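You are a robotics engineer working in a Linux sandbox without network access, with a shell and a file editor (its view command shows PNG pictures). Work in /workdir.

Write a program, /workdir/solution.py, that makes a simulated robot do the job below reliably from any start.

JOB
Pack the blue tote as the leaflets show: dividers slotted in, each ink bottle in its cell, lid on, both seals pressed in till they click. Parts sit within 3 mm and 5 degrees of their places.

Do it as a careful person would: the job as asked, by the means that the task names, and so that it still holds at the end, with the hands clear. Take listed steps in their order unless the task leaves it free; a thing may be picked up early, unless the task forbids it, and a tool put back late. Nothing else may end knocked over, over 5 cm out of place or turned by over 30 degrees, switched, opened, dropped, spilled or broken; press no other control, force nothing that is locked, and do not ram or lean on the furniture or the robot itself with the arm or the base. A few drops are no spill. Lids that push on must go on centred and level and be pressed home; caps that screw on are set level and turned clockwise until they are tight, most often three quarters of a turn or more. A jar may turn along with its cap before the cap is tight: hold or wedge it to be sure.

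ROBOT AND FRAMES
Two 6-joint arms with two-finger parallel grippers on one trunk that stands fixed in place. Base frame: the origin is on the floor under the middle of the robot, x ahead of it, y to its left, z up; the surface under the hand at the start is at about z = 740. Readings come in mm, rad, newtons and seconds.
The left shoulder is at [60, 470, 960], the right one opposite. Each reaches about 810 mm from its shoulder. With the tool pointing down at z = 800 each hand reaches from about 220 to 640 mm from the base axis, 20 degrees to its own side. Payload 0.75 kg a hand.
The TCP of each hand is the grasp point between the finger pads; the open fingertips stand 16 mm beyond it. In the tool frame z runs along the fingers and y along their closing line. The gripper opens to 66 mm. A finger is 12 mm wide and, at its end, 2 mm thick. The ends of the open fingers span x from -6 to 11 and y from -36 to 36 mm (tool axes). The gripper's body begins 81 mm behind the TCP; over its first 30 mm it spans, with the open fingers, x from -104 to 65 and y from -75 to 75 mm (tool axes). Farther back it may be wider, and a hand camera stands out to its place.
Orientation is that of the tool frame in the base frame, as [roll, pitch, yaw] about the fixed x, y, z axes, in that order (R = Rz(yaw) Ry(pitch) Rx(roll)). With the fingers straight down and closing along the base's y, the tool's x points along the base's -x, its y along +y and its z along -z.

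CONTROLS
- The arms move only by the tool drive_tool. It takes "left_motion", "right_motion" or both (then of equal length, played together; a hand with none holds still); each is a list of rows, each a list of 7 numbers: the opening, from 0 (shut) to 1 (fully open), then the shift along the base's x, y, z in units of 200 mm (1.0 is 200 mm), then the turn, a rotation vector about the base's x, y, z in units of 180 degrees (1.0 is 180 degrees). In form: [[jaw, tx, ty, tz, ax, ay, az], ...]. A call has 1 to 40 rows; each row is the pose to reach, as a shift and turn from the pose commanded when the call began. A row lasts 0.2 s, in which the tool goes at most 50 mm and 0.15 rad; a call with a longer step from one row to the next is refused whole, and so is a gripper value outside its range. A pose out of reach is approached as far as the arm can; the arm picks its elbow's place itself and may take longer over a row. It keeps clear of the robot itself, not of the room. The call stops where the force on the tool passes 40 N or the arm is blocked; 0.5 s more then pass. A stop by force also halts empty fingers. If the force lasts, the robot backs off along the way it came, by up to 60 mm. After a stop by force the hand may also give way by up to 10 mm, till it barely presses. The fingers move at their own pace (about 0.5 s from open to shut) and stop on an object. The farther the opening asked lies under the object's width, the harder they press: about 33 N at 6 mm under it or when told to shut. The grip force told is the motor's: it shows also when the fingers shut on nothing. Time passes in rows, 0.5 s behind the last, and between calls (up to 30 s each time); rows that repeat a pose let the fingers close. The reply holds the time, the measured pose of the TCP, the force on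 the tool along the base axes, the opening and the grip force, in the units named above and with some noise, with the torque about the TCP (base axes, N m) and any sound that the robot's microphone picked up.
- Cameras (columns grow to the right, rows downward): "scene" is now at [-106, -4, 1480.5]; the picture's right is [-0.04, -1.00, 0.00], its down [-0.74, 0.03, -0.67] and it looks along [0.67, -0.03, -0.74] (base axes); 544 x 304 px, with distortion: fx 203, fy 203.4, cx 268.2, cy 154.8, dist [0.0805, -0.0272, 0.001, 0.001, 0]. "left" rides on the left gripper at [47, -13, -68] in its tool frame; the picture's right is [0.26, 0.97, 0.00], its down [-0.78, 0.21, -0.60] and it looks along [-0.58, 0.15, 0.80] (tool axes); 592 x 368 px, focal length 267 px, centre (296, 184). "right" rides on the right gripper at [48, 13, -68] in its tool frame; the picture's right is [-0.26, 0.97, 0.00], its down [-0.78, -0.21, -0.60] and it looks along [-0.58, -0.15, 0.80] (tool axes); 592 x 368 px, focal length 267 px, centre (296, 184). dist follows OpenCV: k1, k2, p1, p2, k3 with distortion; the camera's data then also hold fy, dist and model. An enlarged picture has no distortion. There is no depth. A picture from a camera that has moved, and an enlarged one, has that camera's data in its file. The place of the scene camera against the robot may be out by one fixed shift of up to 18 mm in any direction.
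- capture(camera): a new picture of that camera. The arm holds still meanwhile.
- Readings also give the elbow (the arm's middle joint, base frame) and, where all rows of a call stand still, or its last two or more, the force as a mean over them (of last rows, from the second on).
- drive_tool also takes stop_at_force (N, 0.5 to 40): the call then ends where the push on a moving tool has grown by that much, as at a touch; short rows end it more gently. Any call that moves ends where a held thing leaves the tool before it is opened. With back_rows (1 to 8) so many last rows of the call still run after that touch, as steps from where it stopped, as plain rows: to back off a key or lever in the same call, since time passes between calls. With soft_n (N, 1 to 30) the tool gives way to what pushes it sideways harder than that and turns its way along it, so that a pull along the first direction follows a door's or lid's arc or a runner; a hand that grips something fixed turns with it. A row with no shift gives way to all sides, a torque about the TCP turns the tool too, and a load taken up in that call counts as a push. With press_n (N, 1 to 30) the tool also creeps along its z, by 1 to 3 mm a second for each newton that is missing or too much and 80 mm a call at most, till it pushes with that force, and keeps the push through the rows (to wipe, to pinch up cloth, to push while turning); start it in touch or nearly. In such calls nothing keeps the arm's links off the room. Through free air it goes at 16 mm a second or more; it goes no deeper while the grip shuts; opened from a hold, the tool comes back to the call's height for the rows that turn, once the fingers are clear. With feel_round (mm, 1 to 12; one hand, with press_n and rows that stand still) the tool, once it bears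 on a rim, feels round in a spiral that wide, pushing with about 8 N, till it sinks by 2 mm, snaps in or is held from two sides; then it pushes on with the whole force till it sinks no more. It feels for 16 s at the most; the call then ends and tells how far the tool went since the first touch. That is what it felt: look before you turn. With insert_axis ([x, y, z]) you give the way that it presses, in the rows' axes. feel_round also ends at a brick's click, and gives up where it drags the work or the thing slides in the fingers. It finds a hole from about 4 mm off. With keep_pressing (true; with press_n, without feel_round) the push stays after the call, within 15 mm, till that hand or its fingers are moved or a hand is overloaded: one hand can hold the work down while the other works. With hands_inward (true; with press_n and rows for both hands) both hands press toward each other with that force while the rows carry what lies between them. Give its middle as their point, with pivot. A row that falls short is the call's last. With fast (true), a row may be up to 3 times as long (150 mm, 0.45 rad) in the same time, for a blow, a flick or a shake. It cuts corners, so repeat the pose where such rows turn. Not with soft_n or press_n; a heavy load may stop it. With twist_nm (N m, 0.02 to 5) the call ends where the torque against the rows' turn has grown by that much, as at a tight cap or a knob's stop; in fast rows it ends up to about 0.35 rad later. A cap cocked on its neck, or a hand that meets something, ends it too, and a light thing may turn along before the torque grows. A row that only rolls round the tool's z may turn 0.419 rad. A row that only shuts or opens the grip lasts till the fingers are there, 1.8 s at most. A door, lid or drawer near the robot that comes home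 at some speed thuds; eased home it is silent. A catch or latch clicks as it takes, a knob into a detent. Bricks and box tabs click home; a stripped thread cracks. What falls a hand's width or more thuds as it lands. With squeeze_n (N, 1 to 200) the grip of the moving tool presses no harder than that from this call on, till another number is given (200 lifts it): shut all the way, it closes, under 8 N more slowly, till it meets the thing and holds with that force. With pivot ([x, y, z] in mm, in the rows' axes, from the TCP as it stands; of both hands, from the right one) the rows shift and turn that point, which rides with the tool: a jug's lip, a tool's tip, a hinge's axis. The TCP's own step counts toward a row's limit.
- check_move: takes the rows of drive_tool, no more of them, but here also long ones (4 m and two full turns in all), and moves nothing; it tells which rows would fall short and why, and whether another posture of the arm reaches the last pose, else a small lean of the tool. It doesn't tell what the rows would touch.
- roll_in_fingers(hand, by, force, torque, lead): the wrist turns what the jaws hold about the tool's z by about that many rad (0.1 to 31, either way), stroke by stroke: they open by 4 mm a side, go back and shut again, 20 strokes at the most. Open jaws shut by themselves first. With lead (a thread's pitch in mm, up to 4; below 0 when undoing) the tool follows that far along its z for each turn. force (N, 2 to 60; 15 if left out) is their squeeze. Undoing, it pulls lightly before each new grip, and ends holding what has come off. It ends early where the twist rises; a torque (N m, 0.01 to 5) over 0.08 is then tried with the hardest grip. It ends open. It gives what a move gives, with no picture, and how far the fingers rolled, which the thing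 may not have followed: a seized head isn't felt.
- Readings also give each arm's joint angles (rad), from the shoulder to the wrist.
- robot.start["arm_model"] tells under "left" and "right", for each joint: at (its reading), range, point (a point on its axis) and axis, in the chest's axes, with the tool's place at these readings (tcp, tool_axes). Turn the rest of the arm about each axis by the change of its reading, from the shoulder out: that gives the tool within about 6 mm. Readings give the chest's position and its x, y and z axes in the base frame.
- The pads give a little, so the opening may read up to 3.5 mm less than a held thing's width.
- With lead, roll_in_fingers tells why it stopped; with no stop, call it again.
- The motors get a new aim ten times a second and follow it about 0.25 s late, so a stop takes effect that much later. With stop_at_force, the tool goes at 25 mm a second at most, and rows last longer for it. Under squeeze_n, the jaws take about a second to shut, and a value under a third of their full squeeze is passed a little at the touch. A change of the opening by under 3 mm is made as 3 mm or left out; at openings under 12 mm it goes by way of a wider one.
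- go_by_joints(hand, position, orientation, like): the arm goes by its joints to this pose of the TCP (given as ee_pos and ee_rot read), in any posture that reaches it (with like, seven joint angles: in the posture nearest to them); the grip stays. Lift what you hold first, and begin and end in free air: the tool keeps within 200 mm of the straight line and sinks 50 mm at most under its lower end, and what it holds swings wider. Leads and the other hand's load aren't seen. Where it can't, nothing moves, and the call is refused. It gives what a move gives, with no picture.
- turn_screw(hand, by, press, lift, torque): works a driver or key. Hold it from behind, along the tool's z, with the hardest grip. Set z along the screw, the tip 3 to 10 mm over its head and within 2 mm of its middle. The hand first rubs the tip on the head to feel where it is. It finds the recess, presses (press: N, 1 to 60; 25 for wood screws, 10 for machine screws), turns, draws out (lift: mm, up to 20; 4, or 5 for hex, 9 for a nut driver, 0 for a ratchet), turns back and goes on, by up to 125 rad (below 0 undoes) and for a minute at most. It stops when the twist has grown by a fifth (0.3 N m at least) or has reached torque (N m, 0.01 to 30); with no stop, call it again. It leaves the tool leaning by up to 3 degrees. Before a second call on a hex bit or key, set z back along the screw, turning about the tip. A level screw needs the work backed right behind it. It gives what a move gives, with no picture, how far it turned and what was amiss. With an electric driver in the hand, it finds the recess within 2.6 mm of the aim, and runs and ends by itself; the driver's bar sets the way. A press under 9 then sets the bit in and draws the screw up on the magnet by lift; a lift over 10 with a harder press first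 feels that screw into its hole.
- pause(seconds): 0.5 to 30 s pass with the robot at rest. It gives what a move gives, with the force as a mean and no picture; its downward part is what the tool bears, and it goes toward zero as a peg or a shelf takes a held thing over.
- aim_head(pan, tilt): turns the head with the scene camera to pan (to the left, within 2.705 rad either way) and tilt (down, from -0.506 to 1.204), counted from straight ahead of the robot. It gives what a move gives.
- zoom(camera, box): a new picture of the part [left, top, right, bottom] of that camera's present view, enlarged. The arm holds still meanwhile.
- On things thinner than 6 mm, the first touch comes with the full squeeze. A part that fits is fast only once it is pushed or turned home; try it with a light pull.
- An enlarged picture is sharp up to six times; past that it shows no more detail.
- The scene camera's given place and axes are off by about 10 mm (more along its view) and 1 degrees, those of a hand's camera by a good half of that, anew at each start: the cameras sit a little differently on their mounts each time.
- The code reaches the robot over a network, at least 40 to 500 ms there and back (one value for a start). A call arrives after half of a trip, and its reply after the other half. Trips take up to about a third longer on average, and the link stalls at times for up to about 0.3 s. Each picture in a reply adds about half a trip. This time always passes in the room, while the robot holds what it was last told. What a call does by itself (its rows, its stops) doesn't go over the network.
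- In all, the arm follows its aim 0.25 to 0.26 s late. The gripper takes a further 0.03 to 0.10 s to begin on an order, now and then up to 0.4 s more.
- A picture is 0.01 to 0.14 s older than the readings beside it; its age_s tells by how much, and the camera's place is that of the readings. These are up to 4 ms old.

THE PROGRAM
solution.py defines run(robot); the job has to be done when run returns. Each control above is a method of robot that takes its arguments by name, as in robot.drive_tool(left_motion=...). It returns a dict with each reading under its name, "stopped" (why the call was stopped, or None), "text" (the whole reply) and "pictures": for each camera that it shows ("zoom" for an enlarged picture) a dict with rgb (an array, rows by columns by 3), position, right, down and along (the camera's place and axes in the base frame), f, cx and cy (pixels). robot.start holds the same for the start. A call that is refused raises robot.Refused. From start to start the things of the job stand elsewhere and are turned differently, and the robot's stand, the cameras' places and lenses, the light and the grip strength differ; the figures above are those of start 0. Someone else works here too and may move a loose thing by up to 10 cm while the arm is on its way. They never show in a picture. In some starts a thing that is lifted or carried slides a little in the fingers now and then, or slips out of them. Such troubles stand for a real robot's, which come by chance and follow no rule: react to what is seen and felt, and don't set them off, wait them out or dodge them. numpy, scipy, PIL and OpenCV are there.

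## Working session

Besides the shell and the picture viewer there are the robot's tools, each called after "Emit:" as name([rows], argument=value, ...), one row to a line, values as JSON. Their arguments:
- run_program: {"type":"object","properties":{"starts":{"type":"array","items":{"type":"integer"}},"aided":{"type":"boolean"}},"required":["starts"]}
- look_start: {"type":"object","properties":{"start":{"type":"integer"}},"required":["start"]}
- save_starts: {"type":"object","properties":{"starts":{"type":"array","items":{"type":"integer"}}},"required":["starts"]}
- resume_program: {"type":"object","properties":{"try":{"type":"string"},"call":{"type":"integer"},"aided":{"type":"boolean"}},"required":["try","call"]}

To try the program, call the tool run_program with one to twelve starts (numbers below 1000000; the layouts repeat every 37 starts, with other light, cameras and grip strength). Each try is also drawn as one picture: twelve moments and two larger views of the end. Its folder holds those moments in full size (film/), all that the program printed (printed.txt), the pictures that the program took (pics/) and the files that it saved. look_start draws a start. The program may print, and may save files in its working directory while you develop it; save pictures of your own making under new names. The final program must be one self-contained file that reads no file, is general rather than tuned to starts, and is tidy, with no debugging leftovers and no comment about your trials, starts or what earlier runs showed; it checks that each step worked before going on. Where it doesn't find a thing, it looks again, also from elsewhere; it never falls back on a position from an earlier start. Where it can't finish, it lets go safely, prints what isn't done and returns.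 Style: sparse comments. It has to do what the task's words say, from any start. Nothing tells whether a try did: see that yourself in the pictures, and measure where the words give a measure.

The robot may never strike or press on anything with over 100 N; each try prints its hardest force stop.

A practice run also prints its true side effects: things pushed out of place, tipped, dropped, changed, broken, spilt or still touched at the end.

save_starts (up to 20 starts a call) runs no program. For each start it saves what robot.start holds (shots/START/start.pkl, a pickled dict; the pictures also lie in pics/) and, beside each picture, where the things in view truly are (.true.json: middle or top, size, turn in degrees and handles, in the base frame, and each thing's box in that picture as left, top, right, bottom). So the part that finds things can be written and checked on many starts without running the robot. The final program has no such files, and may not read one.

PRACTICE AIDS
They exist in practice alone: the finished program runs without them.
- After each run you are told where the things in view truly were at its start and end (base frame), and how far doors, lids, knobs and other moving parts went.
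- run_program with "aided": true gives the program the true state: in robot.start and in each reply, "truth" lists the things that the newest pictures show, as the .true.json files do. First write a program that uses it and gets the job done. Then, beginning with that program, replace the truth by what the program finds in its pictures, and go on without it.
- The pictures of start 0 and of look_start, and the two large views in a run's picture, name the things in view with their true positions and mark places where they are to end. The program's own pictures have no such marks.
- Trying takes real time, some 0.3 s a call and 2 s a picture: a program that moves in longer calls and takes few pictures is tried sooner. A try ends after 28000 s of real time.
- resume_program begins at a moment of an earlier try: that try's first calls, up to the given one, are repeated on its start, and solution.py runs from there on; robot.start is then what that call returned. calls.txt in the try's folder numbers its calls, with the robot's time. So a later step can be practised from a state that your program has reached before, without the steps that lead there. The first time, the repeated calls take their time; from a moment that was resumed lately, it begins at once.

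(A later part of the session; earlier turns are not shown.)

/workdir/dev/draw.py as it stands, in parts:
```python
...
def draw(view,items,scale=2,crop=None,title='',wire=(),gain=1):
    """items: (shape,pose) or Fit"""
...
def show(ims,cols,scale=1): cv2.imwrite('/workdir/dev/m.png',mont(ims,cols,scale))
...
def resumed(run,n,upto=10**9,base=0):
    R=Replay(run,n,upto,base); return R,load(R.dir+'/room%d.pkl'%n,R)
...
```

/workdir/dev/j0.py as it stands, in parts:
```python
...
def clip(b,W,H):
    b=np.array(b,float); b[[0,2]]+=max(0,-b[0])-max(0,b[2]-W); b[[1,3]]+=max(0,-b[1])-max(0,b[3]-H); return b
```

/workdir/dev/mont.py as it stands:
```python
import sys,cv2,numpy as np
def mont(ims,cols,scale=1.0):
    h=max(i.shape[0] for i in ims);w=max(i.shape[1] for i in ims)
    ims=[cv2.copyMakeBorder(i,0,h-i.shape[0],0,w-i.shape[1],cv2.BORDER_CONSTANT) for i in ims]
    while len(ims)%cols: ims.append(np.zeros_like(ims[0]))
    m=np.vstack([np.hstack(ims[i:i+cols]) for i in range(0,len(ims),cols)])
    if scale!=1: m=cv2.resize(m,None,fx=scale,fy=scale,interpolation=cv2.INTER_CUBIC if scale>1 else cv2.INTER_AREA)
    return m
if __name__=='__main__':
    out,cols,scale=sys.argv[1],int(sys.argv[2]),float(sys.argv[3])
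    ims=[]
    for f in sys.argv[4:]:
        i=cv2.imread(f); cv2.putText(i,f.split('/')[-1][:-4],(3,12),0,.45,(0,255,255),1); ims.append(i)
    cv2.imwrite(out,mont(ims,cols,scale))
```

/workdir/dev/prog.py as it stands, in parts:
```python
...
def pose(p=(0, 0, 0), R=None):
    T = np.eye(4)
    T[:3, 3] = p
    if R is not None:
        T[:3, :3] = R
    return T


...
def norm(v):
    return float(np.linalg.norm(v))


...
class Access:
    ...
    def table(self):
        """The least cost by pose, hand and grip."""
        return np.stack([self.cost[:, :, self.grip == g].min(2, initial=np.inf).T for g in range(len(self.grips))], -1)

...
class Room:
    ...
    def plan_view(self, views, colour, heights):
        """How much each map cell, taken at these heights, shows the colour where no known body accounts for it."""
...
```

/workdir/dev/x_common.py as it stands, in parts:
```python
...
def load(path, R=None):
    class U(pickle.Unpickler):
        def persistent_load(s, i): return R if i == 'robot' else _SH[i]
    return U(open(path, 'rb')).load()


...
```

```bash
cd /workdir; tail -n 12 runs/023_start118/log.txt | cut -c1-150; echo; grep -v "   fit\|bring\|grip" runs/023_start111/log.txt | cut -c1-130; tail -n 16 runs/023_start111/log.txt | cut -c1-130;  echo; tail -n 22 runs/023_start117/log.txt | cut -c1-130; echo;  grep "TRUE\|TROUBLE\|SOUND" runs/023_start114/log.txt | cut -c1-100; tail -n 8 runs/023_start114/log.txt | cut -c1-130
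```

```text
CHECKPOINT 59 t 112.8 lacking ['green bottle', 'yellow bottle', 'red bottle', 'black bottle', 'seal', 'long divider', 'short divider']
Traceback (most recent call last):
  File "solution.py", line 1718, in run
    R.say(describe(m), 'cpu %.0f' % (time.process_time() - t0))
          ~~~~~~~~^^^
  File "solution.py", line 1688, in describe
    T, G = m.thing.pose @ m.take, m.goal @ m.leave
           ^^^^^^^
AttributeError: 'NoneType' object has no attribute 'thing'


CHECKPOINT 56 t 103.5 lacking []
right long divider [ 392. -117.]->[ 549. -134.] place 0 cost 0.5 tilt 17,18 cpu 5
   TRUE long divider [-0.1  1.   0. ] tilt 0 yaw 0.0 tote [549.0, -141.0, 783.0] -97.0
CHECKPOINT 99 t 208.4 lacking []
right short divider [322. -37.]->[ 542. -198.] place 3 cost 0.3 tilt 9,8 cpu 7
   TRUE short divider [0.5 0.3 0. ] tilt 0 yaw 0.0 tote [550.0, -141.0, 783.0] -97.0
CHECKPOINT 140 t 298.7 lacking []
right short divider [ 355. -194.]->[ 549. -134.] place 1 cost 0.8 tilt 8,8 cpu 7
   TRUE short divider [1.  0.1 0. ] tilt 0 yaw 0.0 tote [551.0, -140.0, 783.0] -97.0
CHECKPOINT 190 t 410.8 lacking []
right short divider [358. -38.]->[556. -70.] place 2 cost 3.2 tilt 18,18 cpu 4
TROUBLE the short divider does not go in
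   bring h-1 miss[ 1.9 -0.3  5.4] F[-13.9 -13.5   2. ] true[64.5 -0.9 35. ] tilt1
   fit68 tote r n[124] s0.98 d[ 0.1  0.  -0.6  0.   0.   0.2] sd[0.2 0.2 0.2 0.2 0.1 0.1]
   fit69 tote s n[179] s1.00 d[ 1.8 -2.6  0.6  0.1  0.1  0.4] sd[0.2 0.6 0.5 0.2 0.2 0.2]
   fit70 short  r+s n[35, 21] s0.93 d[ 0.6 -0.  -0.4 -0.2 -0.8  0. ] sd[0.3 0.2 0.8 0.2 0.5 0.2]
   bring h90 miss[ 0.5 -0.  -0.4] F[9.8 9.7 0.7] true[ 64.5  -0.9 120. ] tilt0
   bring h65 miss[-0.5 -0.2 -3.7] F[ 1.7  1.7 -2. ] true[64.5 -0.9 91. ] tilt0
   fit71 tote r n[112] s0.97 d[-0.3  0.6  0.2 -0.  -0.1  0.1] sd[0.2 0.3 0.2 0.2 0.1 0.1]
   fit72 tote s n[158] s1.00 d[ 1.8 -2.4  0.4  0.   0.1  0.5] sd[0.2 0.6 0.5 0.2 0.2 0.2]
   fit73 short  r+s n[26, 8] s0.94 d[ 0.2 -0.   0.   0.  -0.2  0. ] sd[0.4 0.3 1.4 0.2 1.  0.3]
   bring h65 miss[-0.5 -0.2 -0. ] F[ 5.4  5.9 -0.6] true[64.4  0.1 96. ] tilt0
   bring h44 miss[-0.  -0.3  1.5] F[-4.8 -4.5  0.2] true[63.4 -0.  76. ] tilt0
   fit74 tote r n[95] s0.93 d[-0.7  0.2 -0.1  0.   0.1  0. ] sd[0.2 0.3 0.2 0.2 0.1 0.1]
   fit75 tote s n[124] s1.00 d[ 1.7 -2.3  0.5  0.   0.1  0.5] sd[0.2 0.6 0.6 0.2 0.2 0.2]
   fit76 short  r+s n[17, 0] s0.94 d[-0.  -0.1 -0.2  0.  -0.2  0.1] sd[1.2 0.3 2.  0.3 1.8 0.5]
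   bring h-1 miss[1.7 0.4 8.2] F[-6.2 -5.9  4.5] true[64.5 -0.9 38. ] tilt1
TROUBLE the short divider does not go in

   grip 0.0
TROUBLE the tote is not between the fingers
CHECKPOINT 69 t 157.0 lacking []
right tote [579.  -6.]->[460.  20.] place None cost 1.4 tilt 36,36 cpu 7
   fit2 tote r n[316] s0.99 d[-0.3 -0.1 -0.1 -0.   0.   0.1] sd[0.5 0.2 0.3 0.1 0.1 0.1]
   grip 7.0
   fit3 tote r+s n[28, 122] s0.70 d[ 1.8 -0.6 -1.8 -1.6 -1.2 -1.1] sd[0.2 0.2 0.2 0.1 0.2 0.1]
   bring h6 miss[-0.2 -0.1 -1.1] F[ 2.   2.3 -2. ] true[-0.  0. 45.] tilt2
   bring h-1 miss[-1.8  0.2  2.1] F[-2.7 -3.   1.9] true[-0. -0. 43.] tilt0
   grip 15.0
   TRUE tote [-2. -3.  0.] tilt 0 yaw 0.0 tote [458.0, 17.0, 783.0] 83.0
CHECKPOINT 94 t 215.3 lacking []
left long divider [357.  -5.]->[457.  21.] place 0 cost 1.1 tilt 9,8 cpu 3
   fit4 rack l n[63] s0.88 d[ 0.  -4.1  0.4 -0.  -0.   0.1] sd[0.8 0.1 0.5 0.2 0.2 0.1]
TROUBLE the hand does not get round the long divider
CHECKPOINT 110 t 254.3 lacking []
left long divider [353.  -5.]->[457.  21.] place 0 cost 0.9 tilt 18,17 cpu 3
   fit5 rack l n[58] s0.88 d[ 0.4 -4.5 -0.  -0.  -0.1  0. ] sd[0.8 0.2 0.4 0.2 0.2 0.1]
   grip 2.9
   fit6 tote l n[11] s0.22 d[ 0.  -3.3  0.9  0.   0.1 -0.1] sd[1.5 0.5 0.5 0.2 0.2 0.3]
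   fit7 tote s n[7] s0.04 d[ 0.4 -0.9  0.4  0.  -0.  -0. ] sd[0.9 1.  0.9 0.2 0.2 0.4]
TROUBLE the tote is not where it was

   TRUE tote [-2.2  2.5  0.1] tilt 0 yaw 0.0 tote [456.0, 99.0, 783.0] -98.0
   TRUE long divider [-1.  -0.1  0. ] tilt 0 yaw 0.0 tote [456.0, 99.0, 783.0] -98.0
   TRUE short divider [0. 0. 0.] tilt 0 yaw 0.0 tote [456.0, 99.0, 783.0] -98.0
   TRUE short divider [-0.4 -0.1  0. ] tilt 0 yaw -1.0 tote [458.0, 98.0, 783.0] -98.0
TROUBLE the hand does not get round the short divider
   TRUE short divider [-0.5 -1.   0. ] tilt 0 yaw 0.0 tote [458.0, 97.0, 783.0] -98.0
   TRUE black bottle [ 0.9 -0.6 -0.3] tilt 0 yaw -25.0 tote [458.0, 97.0, 783.0] -98.0
   TRUE red bottle [-1.8 -2.  -0.3] tilt 0 yaw -7.0 tote [458.0, 97.0, 783.0] -98.0
   TRUE yellow bottle [ 0.7  3.5 -0.3] tilt 0 yaw -24.0 tote [458.0, 97.0, 783.0] -98.0
   TRUE black bottle [-0.7 -0.4 -0.3] tilt 0 yaw 3.0 tote [458.0, 97.0, 783.0] -98.0
   TRUE green bottle [ 1.1 -1.2 -0.3] tilt 0 yaw 35.0 tote [458.0, 97.0, 783.0] -98.0
   TRUE red bottle [ 0.1 -0.2 -0.3] tilt 0 yaw 41.0 tote [458.0, 97.0, 783.0] -98.0
   TRUE yellow bottle [ 0.  -1.4 -0.3] tilt 0 yaw 41.0 tote [458.0, 97.0, 783.0] -98.0
   TRUE green bottle [-1.   0.2 -0.3] tilt 0 yaw 18.0 tote [458.0, 97.0, 783.0] -98.0
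    r = f(**k)
           ~~~~~~~~~~~~^^
Refused: row 1 steps farther than a row can; nothing moved
```

```bash
cd /workdir; tail -n 30 runs/023_start114/log.txt | head -24 | cut -c1-130; grep -A16 "left yellow" runs/023_start114/log.txt | head -18 | cut -c1-130; cat > dev/moves.py <<'E'
import pickle,sys,glob,numpy as np
for d in sorted(glob.glob('/workdir/runs/%s*'%sys.argv[1])):
    L=[l for l in pickle.load(open(d+'/rec.pkl','rb')) if not isinstance(l[2],str)]; prev={}; last=None
    for i,(n,k,r) in enumerate(L):
        cur={}
        for t in r.get('truth') or []: cur.setdefault(t['name'],[]).append(np.array(t['centre']))
        ee=last; last=r if 'left_ee_pos' in r else last
        for name in cur:
            if name in prev and len(prev[name])==len(cur[name]):
                for c in cur[name]:
                    if min(np.linalg.norm(c-p) for p in prev[name])>20:
                        p=[p for p in prev[name] if min(np.linalg.norm(x-p) for x in cur[name])>20]
                        if p and min(last[h+'_gripper_width'] for h in('left','right'))>9 and abs(p[0][2]-c[2])<2 and all(last[h+'_finger_force']<5 for h in('left','right')):
                            print(d[-12:],i+1,n,'t',r['time_s'],name,p[0],c,[(np.round(np.array(e[h+'_ee_pos'])-p[0])) for e in (ee,last) for h in ('left','right') if np.linalg.norm(np.array(last[h+'_ee_pos'])-p[0])<380])
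        prev.update(cur)
E
python dev/moves.py 02; r=runs/023_start117/fits;  python dev/mont.py dev/m.png 2 0.8 $r/4_0.jpg $r/5_0.jpg
```

```text
   fit142 green  l+s n[40, 35] s0.82 d[ 0.6 -0.5 -2.7 -0.1 -1.  -0.1] sd[0.1 0.1 0.2 0.3 0.2 0.7]
   bring h5 miss[-0.4 -0.4 -1.4] F[ 2.7 -2.3 -2.5] true[-97.   32.8  44. ] tilt1
   bring h-1 miss[ 0.8 -0.9  1.4] F[ 1.   0.4 -0.4] true[-97.9  31.7  41. ] tilt1
   grip 38.8
   TRUE green bottle [-1.   0.2 -0.3] tilt 0 yaw 18.0 tote [458.0, 97.0, 783.0] -98.0
CHECKPOINT 588 t 1097.5 lacking []
right lid [ 448. -333.]->[458.  96.] place 12 cost 2.2 tilt 45,44 cpu 0
   fit143 lid r n[168] s0.99 d[ 0.4 -0.3 -1.2 -0.   0.1  0.4] sd[0.5 0.1 0.3 0.1 0.1 0.1]
   grip 13.5
   fit144 tote r n[48] s0.92 d[-0.2  0.1  0.1  0.  -0.  -0. ] sd[1.3 1.1 0.4 0.2 0.2 0.4]
   fit145 tote s n[338] s1.00 d[-1.4 -1.8  0.2  0.1  0.  -0.1] sd[0.3 0.6 0.7 0.2 0.2 0.2]
   fit146 lid r+s n[52, 193] s0.94 d[ 2.1 -0.4  0.2  0.   0.  -0.1] sd[0.3 0.1 0.  0.1 0.1 0.1]
  REFUSED drive_tool row 1 steps farther than a row can; nothing moved
^^^^^^^^^^^^^^^^^^^^^
  File "solution.py", line 1681, in fol
    r = follow(s, path, *a, **k)
  File "solution.py", line 298, in follow
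    if not self.send(aims + [peak] * hold + [end - self.sag(end)]):
           ~~~~~~~~~^^^^^^^^^^^^^^^^^^^^^^^^^^^^^^^^^^^^^^^^^^^^^^
  File "solution.py", line 278, in send
    reply = self.robot.drive_tool(**{self.hand + "_motion": motion}, **options)
  File "solution.py", line 1570, in call
    r = f(**k)
left yellow bottle [541. 270.]->[421.  70.] place 10 cost 0.0 tilt 9,9 cpu 2
   fit64 yellow l n[72] s0.83 d[ 1.   0.2  0.6 -0.1  0.1  0. ] sd[0.1 0.1 0.2 0.1 0.1 2. ]
   grip 28.9
   fit65 tote l n[120] s0.99 d[-1.6 -1.7  0.4  0.1 -0.1  0. ] sd[0.3 0.2 0.2 0.2 0.1 0.1]
   fit66 tote s n[271] s1.00 d[-1.5 -1.9  0.2  0.   0.  -0.1] sd[0.2 0.5 0.5 0.1 0.1 0.1]
   fit67 yellow l+s n[62, 71] s0.79 d[ 0.2 -0.   1.   0.1 -0.  -0. ] sd[0.1 0.1 0.2 0.1 0.2 0.7]
   bring h90 miss[-0.3  0.5  0.1] F[-3.7  5.2 -2.3] true[-31.3  32.7 129. ] tilt0
   bring h58 miss[-0.4  0.   0.2] F[-0.3  0.1 -1.3] true[-32.2  32.5  98. ] tilt0
   fit68 tote l n[105] s0.93 d[-0.6 -0.2 -0.1 -0.1 -0.1  0.1] sd[0.5 0.3 0.3 0.2 0.1 0.1]
   fit69 tote s n[274] s1.00 d[-1.5 -1.9  0.2  0.   0.  -0.1] sd[0.2 0.5 0.5 0.1 0.1 0.1]
   fit70 yellow l+s n[59, 50] s0.75 d[-0.5 -0.2 -1.1  0.  -0.2 -0. ] sd[0.1 0.1 0.2 0.2 0.2 0.7]
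   bring h58 miss[-0.1 -0.4 -0.9] F[ 3.4 -4.5 -1.2] true[-33.2  32.4  98. ] tilt0
   bring h5 miss[-0.2 -0.1  0. ] F[-3.6  2.7 -1.5] true[-33.4  33.4  45. ] tilt0
   fit71 tote l n[63] s0.90 d[ 0.   0.3  0.7  0.2 -0.  -0.1] sd[1.5 0.3 0.3 0.2 0.2 0.1]
   fit72 tote s n[228] s1.00 d[-1.4 -1.9  0.2  0.   0.  -0.1] sd[0.2 0.5 0.5 0.1 0.1 0.1]
   fit73 yellow l+s n[40, 20] s0.85 d[-1.1 -0.5 -0.5 -0.7  1.9 -0. ] sd[0.2 0.1 0.2 0.3 0.4 0.7]
   bring h5 miss[ 0.4 -0.1 -0.8] F[ 1.1  0.1 -0.9] true[-32.4  33.5  46. ] tilt2
--Traceback (most recent call last):
  File "/workdir/dev/moves.py", line 3, in <module>
    L=[l for l in pickle.load(open(d+'/rec.pkl','rb')) if not isinstance(l[2],str)]; prev={}; last=None
                              ~~~~^^^^^^^^^^^^^^^^^^^
FileNotFoundError: [Errno 2] No such file or directory: '/workdir/runs/020_start102/rec.pkl'
```

View /workdir/dev/m.png

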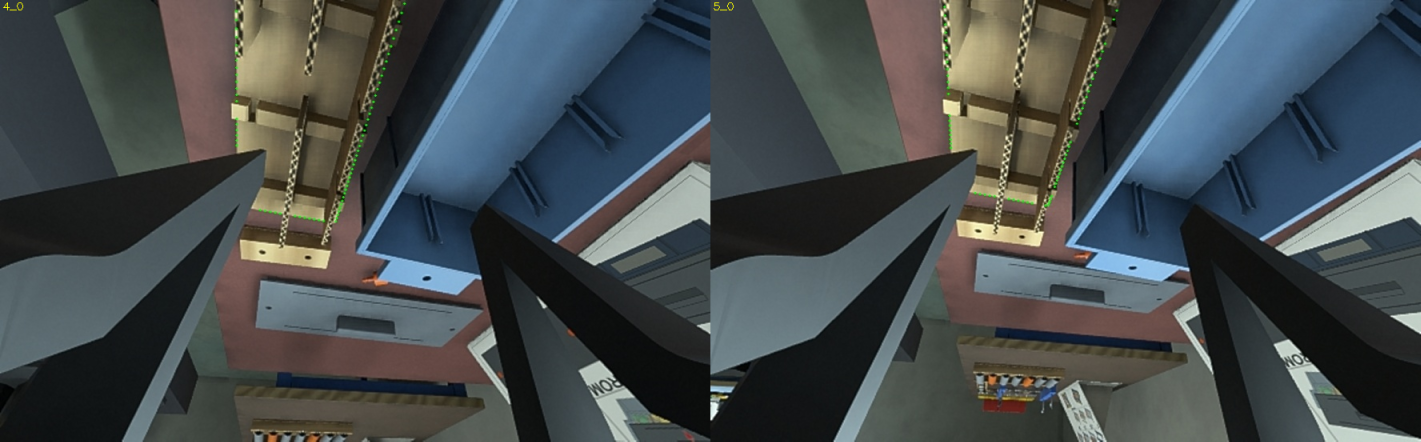

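```bash
cd /workdir; sed -i "s#for d in sorted(glob.glob('/workdir/runs/%s\*'%sys.argv\[1\])):#for d in [f[:-8] for f in sorted(glob.glob('/workdir/runs/%s*/rec.pkl'%sys.argv[1]))]:#" dev/moves.py; python dev/moves.py 021; python dev/moves.py 023;  grep -A24 "left yellow" runs/023_start114/log.txt | sed -n 19,22p | cut -c1-130; cat > dev/t.py <<'E'
from draw import *
L=pickle.load(open('runs/023_start114/rec.pkl','rb'))
for n,k,r in L[-9:]:
    m=np.array(k.get('right_motion',[[0]*7]))
    print(n,len(m),m[0,1:]*200,m[-1,1:]*200,r if isinstance(r,str) else (r.get('right_ee_pos'),r.get('right_joint angles'),r.get('stopped')))
print(L[-4][2]['text'][:600])
E
python dev/t.py
```

```text
021_start117 222 drive_tool t 518.5 red ink bottle [367. 316. 776.] [346. 402. 776.] [array([-67., 183., 274.]), array([  2.,   4., 103.])]
023_start111 18 drive_tool t 46.8 red ink bottle [389. 167. 776.] [436. 143. 776.] [array([103.,  -6., 171.]), array([ -67., -209.,  179.])]
023_start117 60 drive_tool t 143.5 blue tote [528.  -9. 783.] [580. -12. 783.] [array([ -3., -98., 132.]), array([-68.,  -1.,  42.])]
   grip 38.8
   TRUE yellow bottle [ 0.7  3.5 -0.3] tilt 0 yaw -24.0 tote [458.0, 97.0, 783.0] -98.0
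CHECKPOINT 340 t 655.6 lacking []
left black bottle [580. 349.]->[486.  60.] place 6 cost 0.2 tilt 17,17 cpu 2
drive_tool 4 [-0.76  0.48 -2.83 -0.02  0.31  0.29] [ 0. -0.  0. -0.  0. -0.] ([451.5, -331.1, 781.9], [0.272, 1.021, 0.0, 1.04, 0.148, 1.841, -2.943], None)
drive_tool 7 [ 0.03 -0.35 -3.12  0.02  0.16  0.08] [  0.25   0.05 -12.32   0.01   0.     0.02] ([451.9, -330.8, 768.3], [0.272, 1.052, 0.0, 1.028, 0.148, 1.826, -2.944], None)
drive_tool 4 [0. 0. 0. 0. 0. 0.] [0. 0. 0. 0. 0. 0.] ([451.9, -330.7, 768.3], [0.272, 1.052, 0.0, 1.028, 0.148, 1.824, -2.944], None)
drive_tool 6 [-0.66 -0.21  3.7   0.08  0.1  -0.03] [-0.35 -0.08 13.46  0.05  0.13 -0.07] ([449.9, -331.5, 779.1], [0.272, 1.028, 0.0, 1.042, 0.148, 1.843, -2.944], None)
drive_tool 40 [ 1.36  0.53  3.08  0.16 -0.43  0.04] [ 11.21 376.42 186.41   2.94 -12.69 -98.28] ([454.8, -327.9, 934.3], [0.272, 0.826, 0.0, 0.895, 0.188, 2.192, -2.871], None)
drive_tool 17 [-3.24 11.17  4.13  2.21  1.05 -2.8 ] [-11.94  55.5  -90.41  10.98   5.89 -12.58] ([440.8, -274.4, 850.0], [0.281, 0.916, 0.0, 1.058, 0.454, 1.925, -2.782], None)
capture 1 [0 0 0 0 0 0] [0 0 0 0 0 0] (None, None, None)
zoom 1 [0 0 0 0 0 0] [0 0 0 0 0 0] (None, None, None)
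drive_tool 40 [  8.19 -28.72 -13.99  -5.45  -2.56   7.71] [ -12.19 -305.76  -20.87    5.09   -4.33   80.69] row 1 steps farther than a row can; nothing moved
time_s: 1127.2
left_ee_pos: [299.5, 500.8, 1052.0]
left_ee_rot: [-3.14, 0.002, -3.142]
left_ft_force: [-1.5, 0.7, -0.6]
left_wrist_torque: [0.0, 0.03, -0.02]
left_gripper_width: 38.8
left_finger_force: 0.0
left_joint angles: [-0.129, -0.389, 0.0, 1.988, 0.002, 1.541, -0.129]
left_elbow: [2.1, 461.9, 1260.0]
right_ee_pos: [440.8, -274.4, 850.0]
right_ee_rot: [-2.915, 0.857, 0.014]
right_ft_force: [-10.2, -3.8, -1.6]
right_wrist_torque: [-0.02, -0.21, 0.03]
right_gripper_width: 13.5
right_finger_force: 28.8
right_joint angles: [0.281, 0.916, 0.0, 1.058, 0.454, 1.925, -2.782]
right_elbow: [322.9,
```

```bash
cd /workdir; cat > dev/t.py <<'E'
from draw import *
R,room=resumed('023_start118',59)
print(room.casts['scene'][-1],[ (t.name,t.pose[:2,3]) for t in room.things], room.table.fixtures[1].shape.corners[:,0].min())
ims=[draw(v,[(t.shape,t.pose,t) for t in room.things],1.3) for v in room.last]
pv=room.plan_view(room.last,'table',[0])
g=lambda a:cv2.cvtColor((np.clip(a,0,1)*255).astype(np.uint8)[::-1,::-1],cv2.COLOR_GRAY2BGR)
ims+=[cv2.resize(g(pv),None,fx=.93,fy=.93),cv2.resize(g(room.table.inland/100),None,fx=.93,fy=.93)]
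show(ims,2)
L=pickle.load(open('runs/023_start114/rec.pkl','rb'))
print([l for l in L[-5][2]['text'].split('\n') if not l.startswith(('left_','right_','chest','head'))])
E
python dev/t.py; python - <<'E'
import pickle
s=pickle.load(open('/workdir/shots/0/start.pkl','rb'))
print([ (j['range']) for j in s['arm_model']['right']['joints']] if 'joints' in s['arm_model']['right'] else s['arm_model']['right'].keys())
E
```

```text
[-0.05 -0.02] [('tote', array([521.49,  77.34])), ('rack', array([368.11, -22.23])), ('lid', array([ 534.32, -404.8 ])), ('holder', array([413.9 ,   9.13])), ('seal', array([ 535.48, -168.84]))] 754.0
['time_s: 1123.1', 'right hand out of reach, approached as far as the arm can: row 10 (row 10: joint 5 at its end (1 is at the shoulder); short by 7.0 mm and 0.0 rad)', "right joints allow a turn about the tool's z of: [5.934, -0.175]"]
dict_keys(['at', 'range', 'point', 'axis', 'slides', 'tcp', 'tool_axes'])
```

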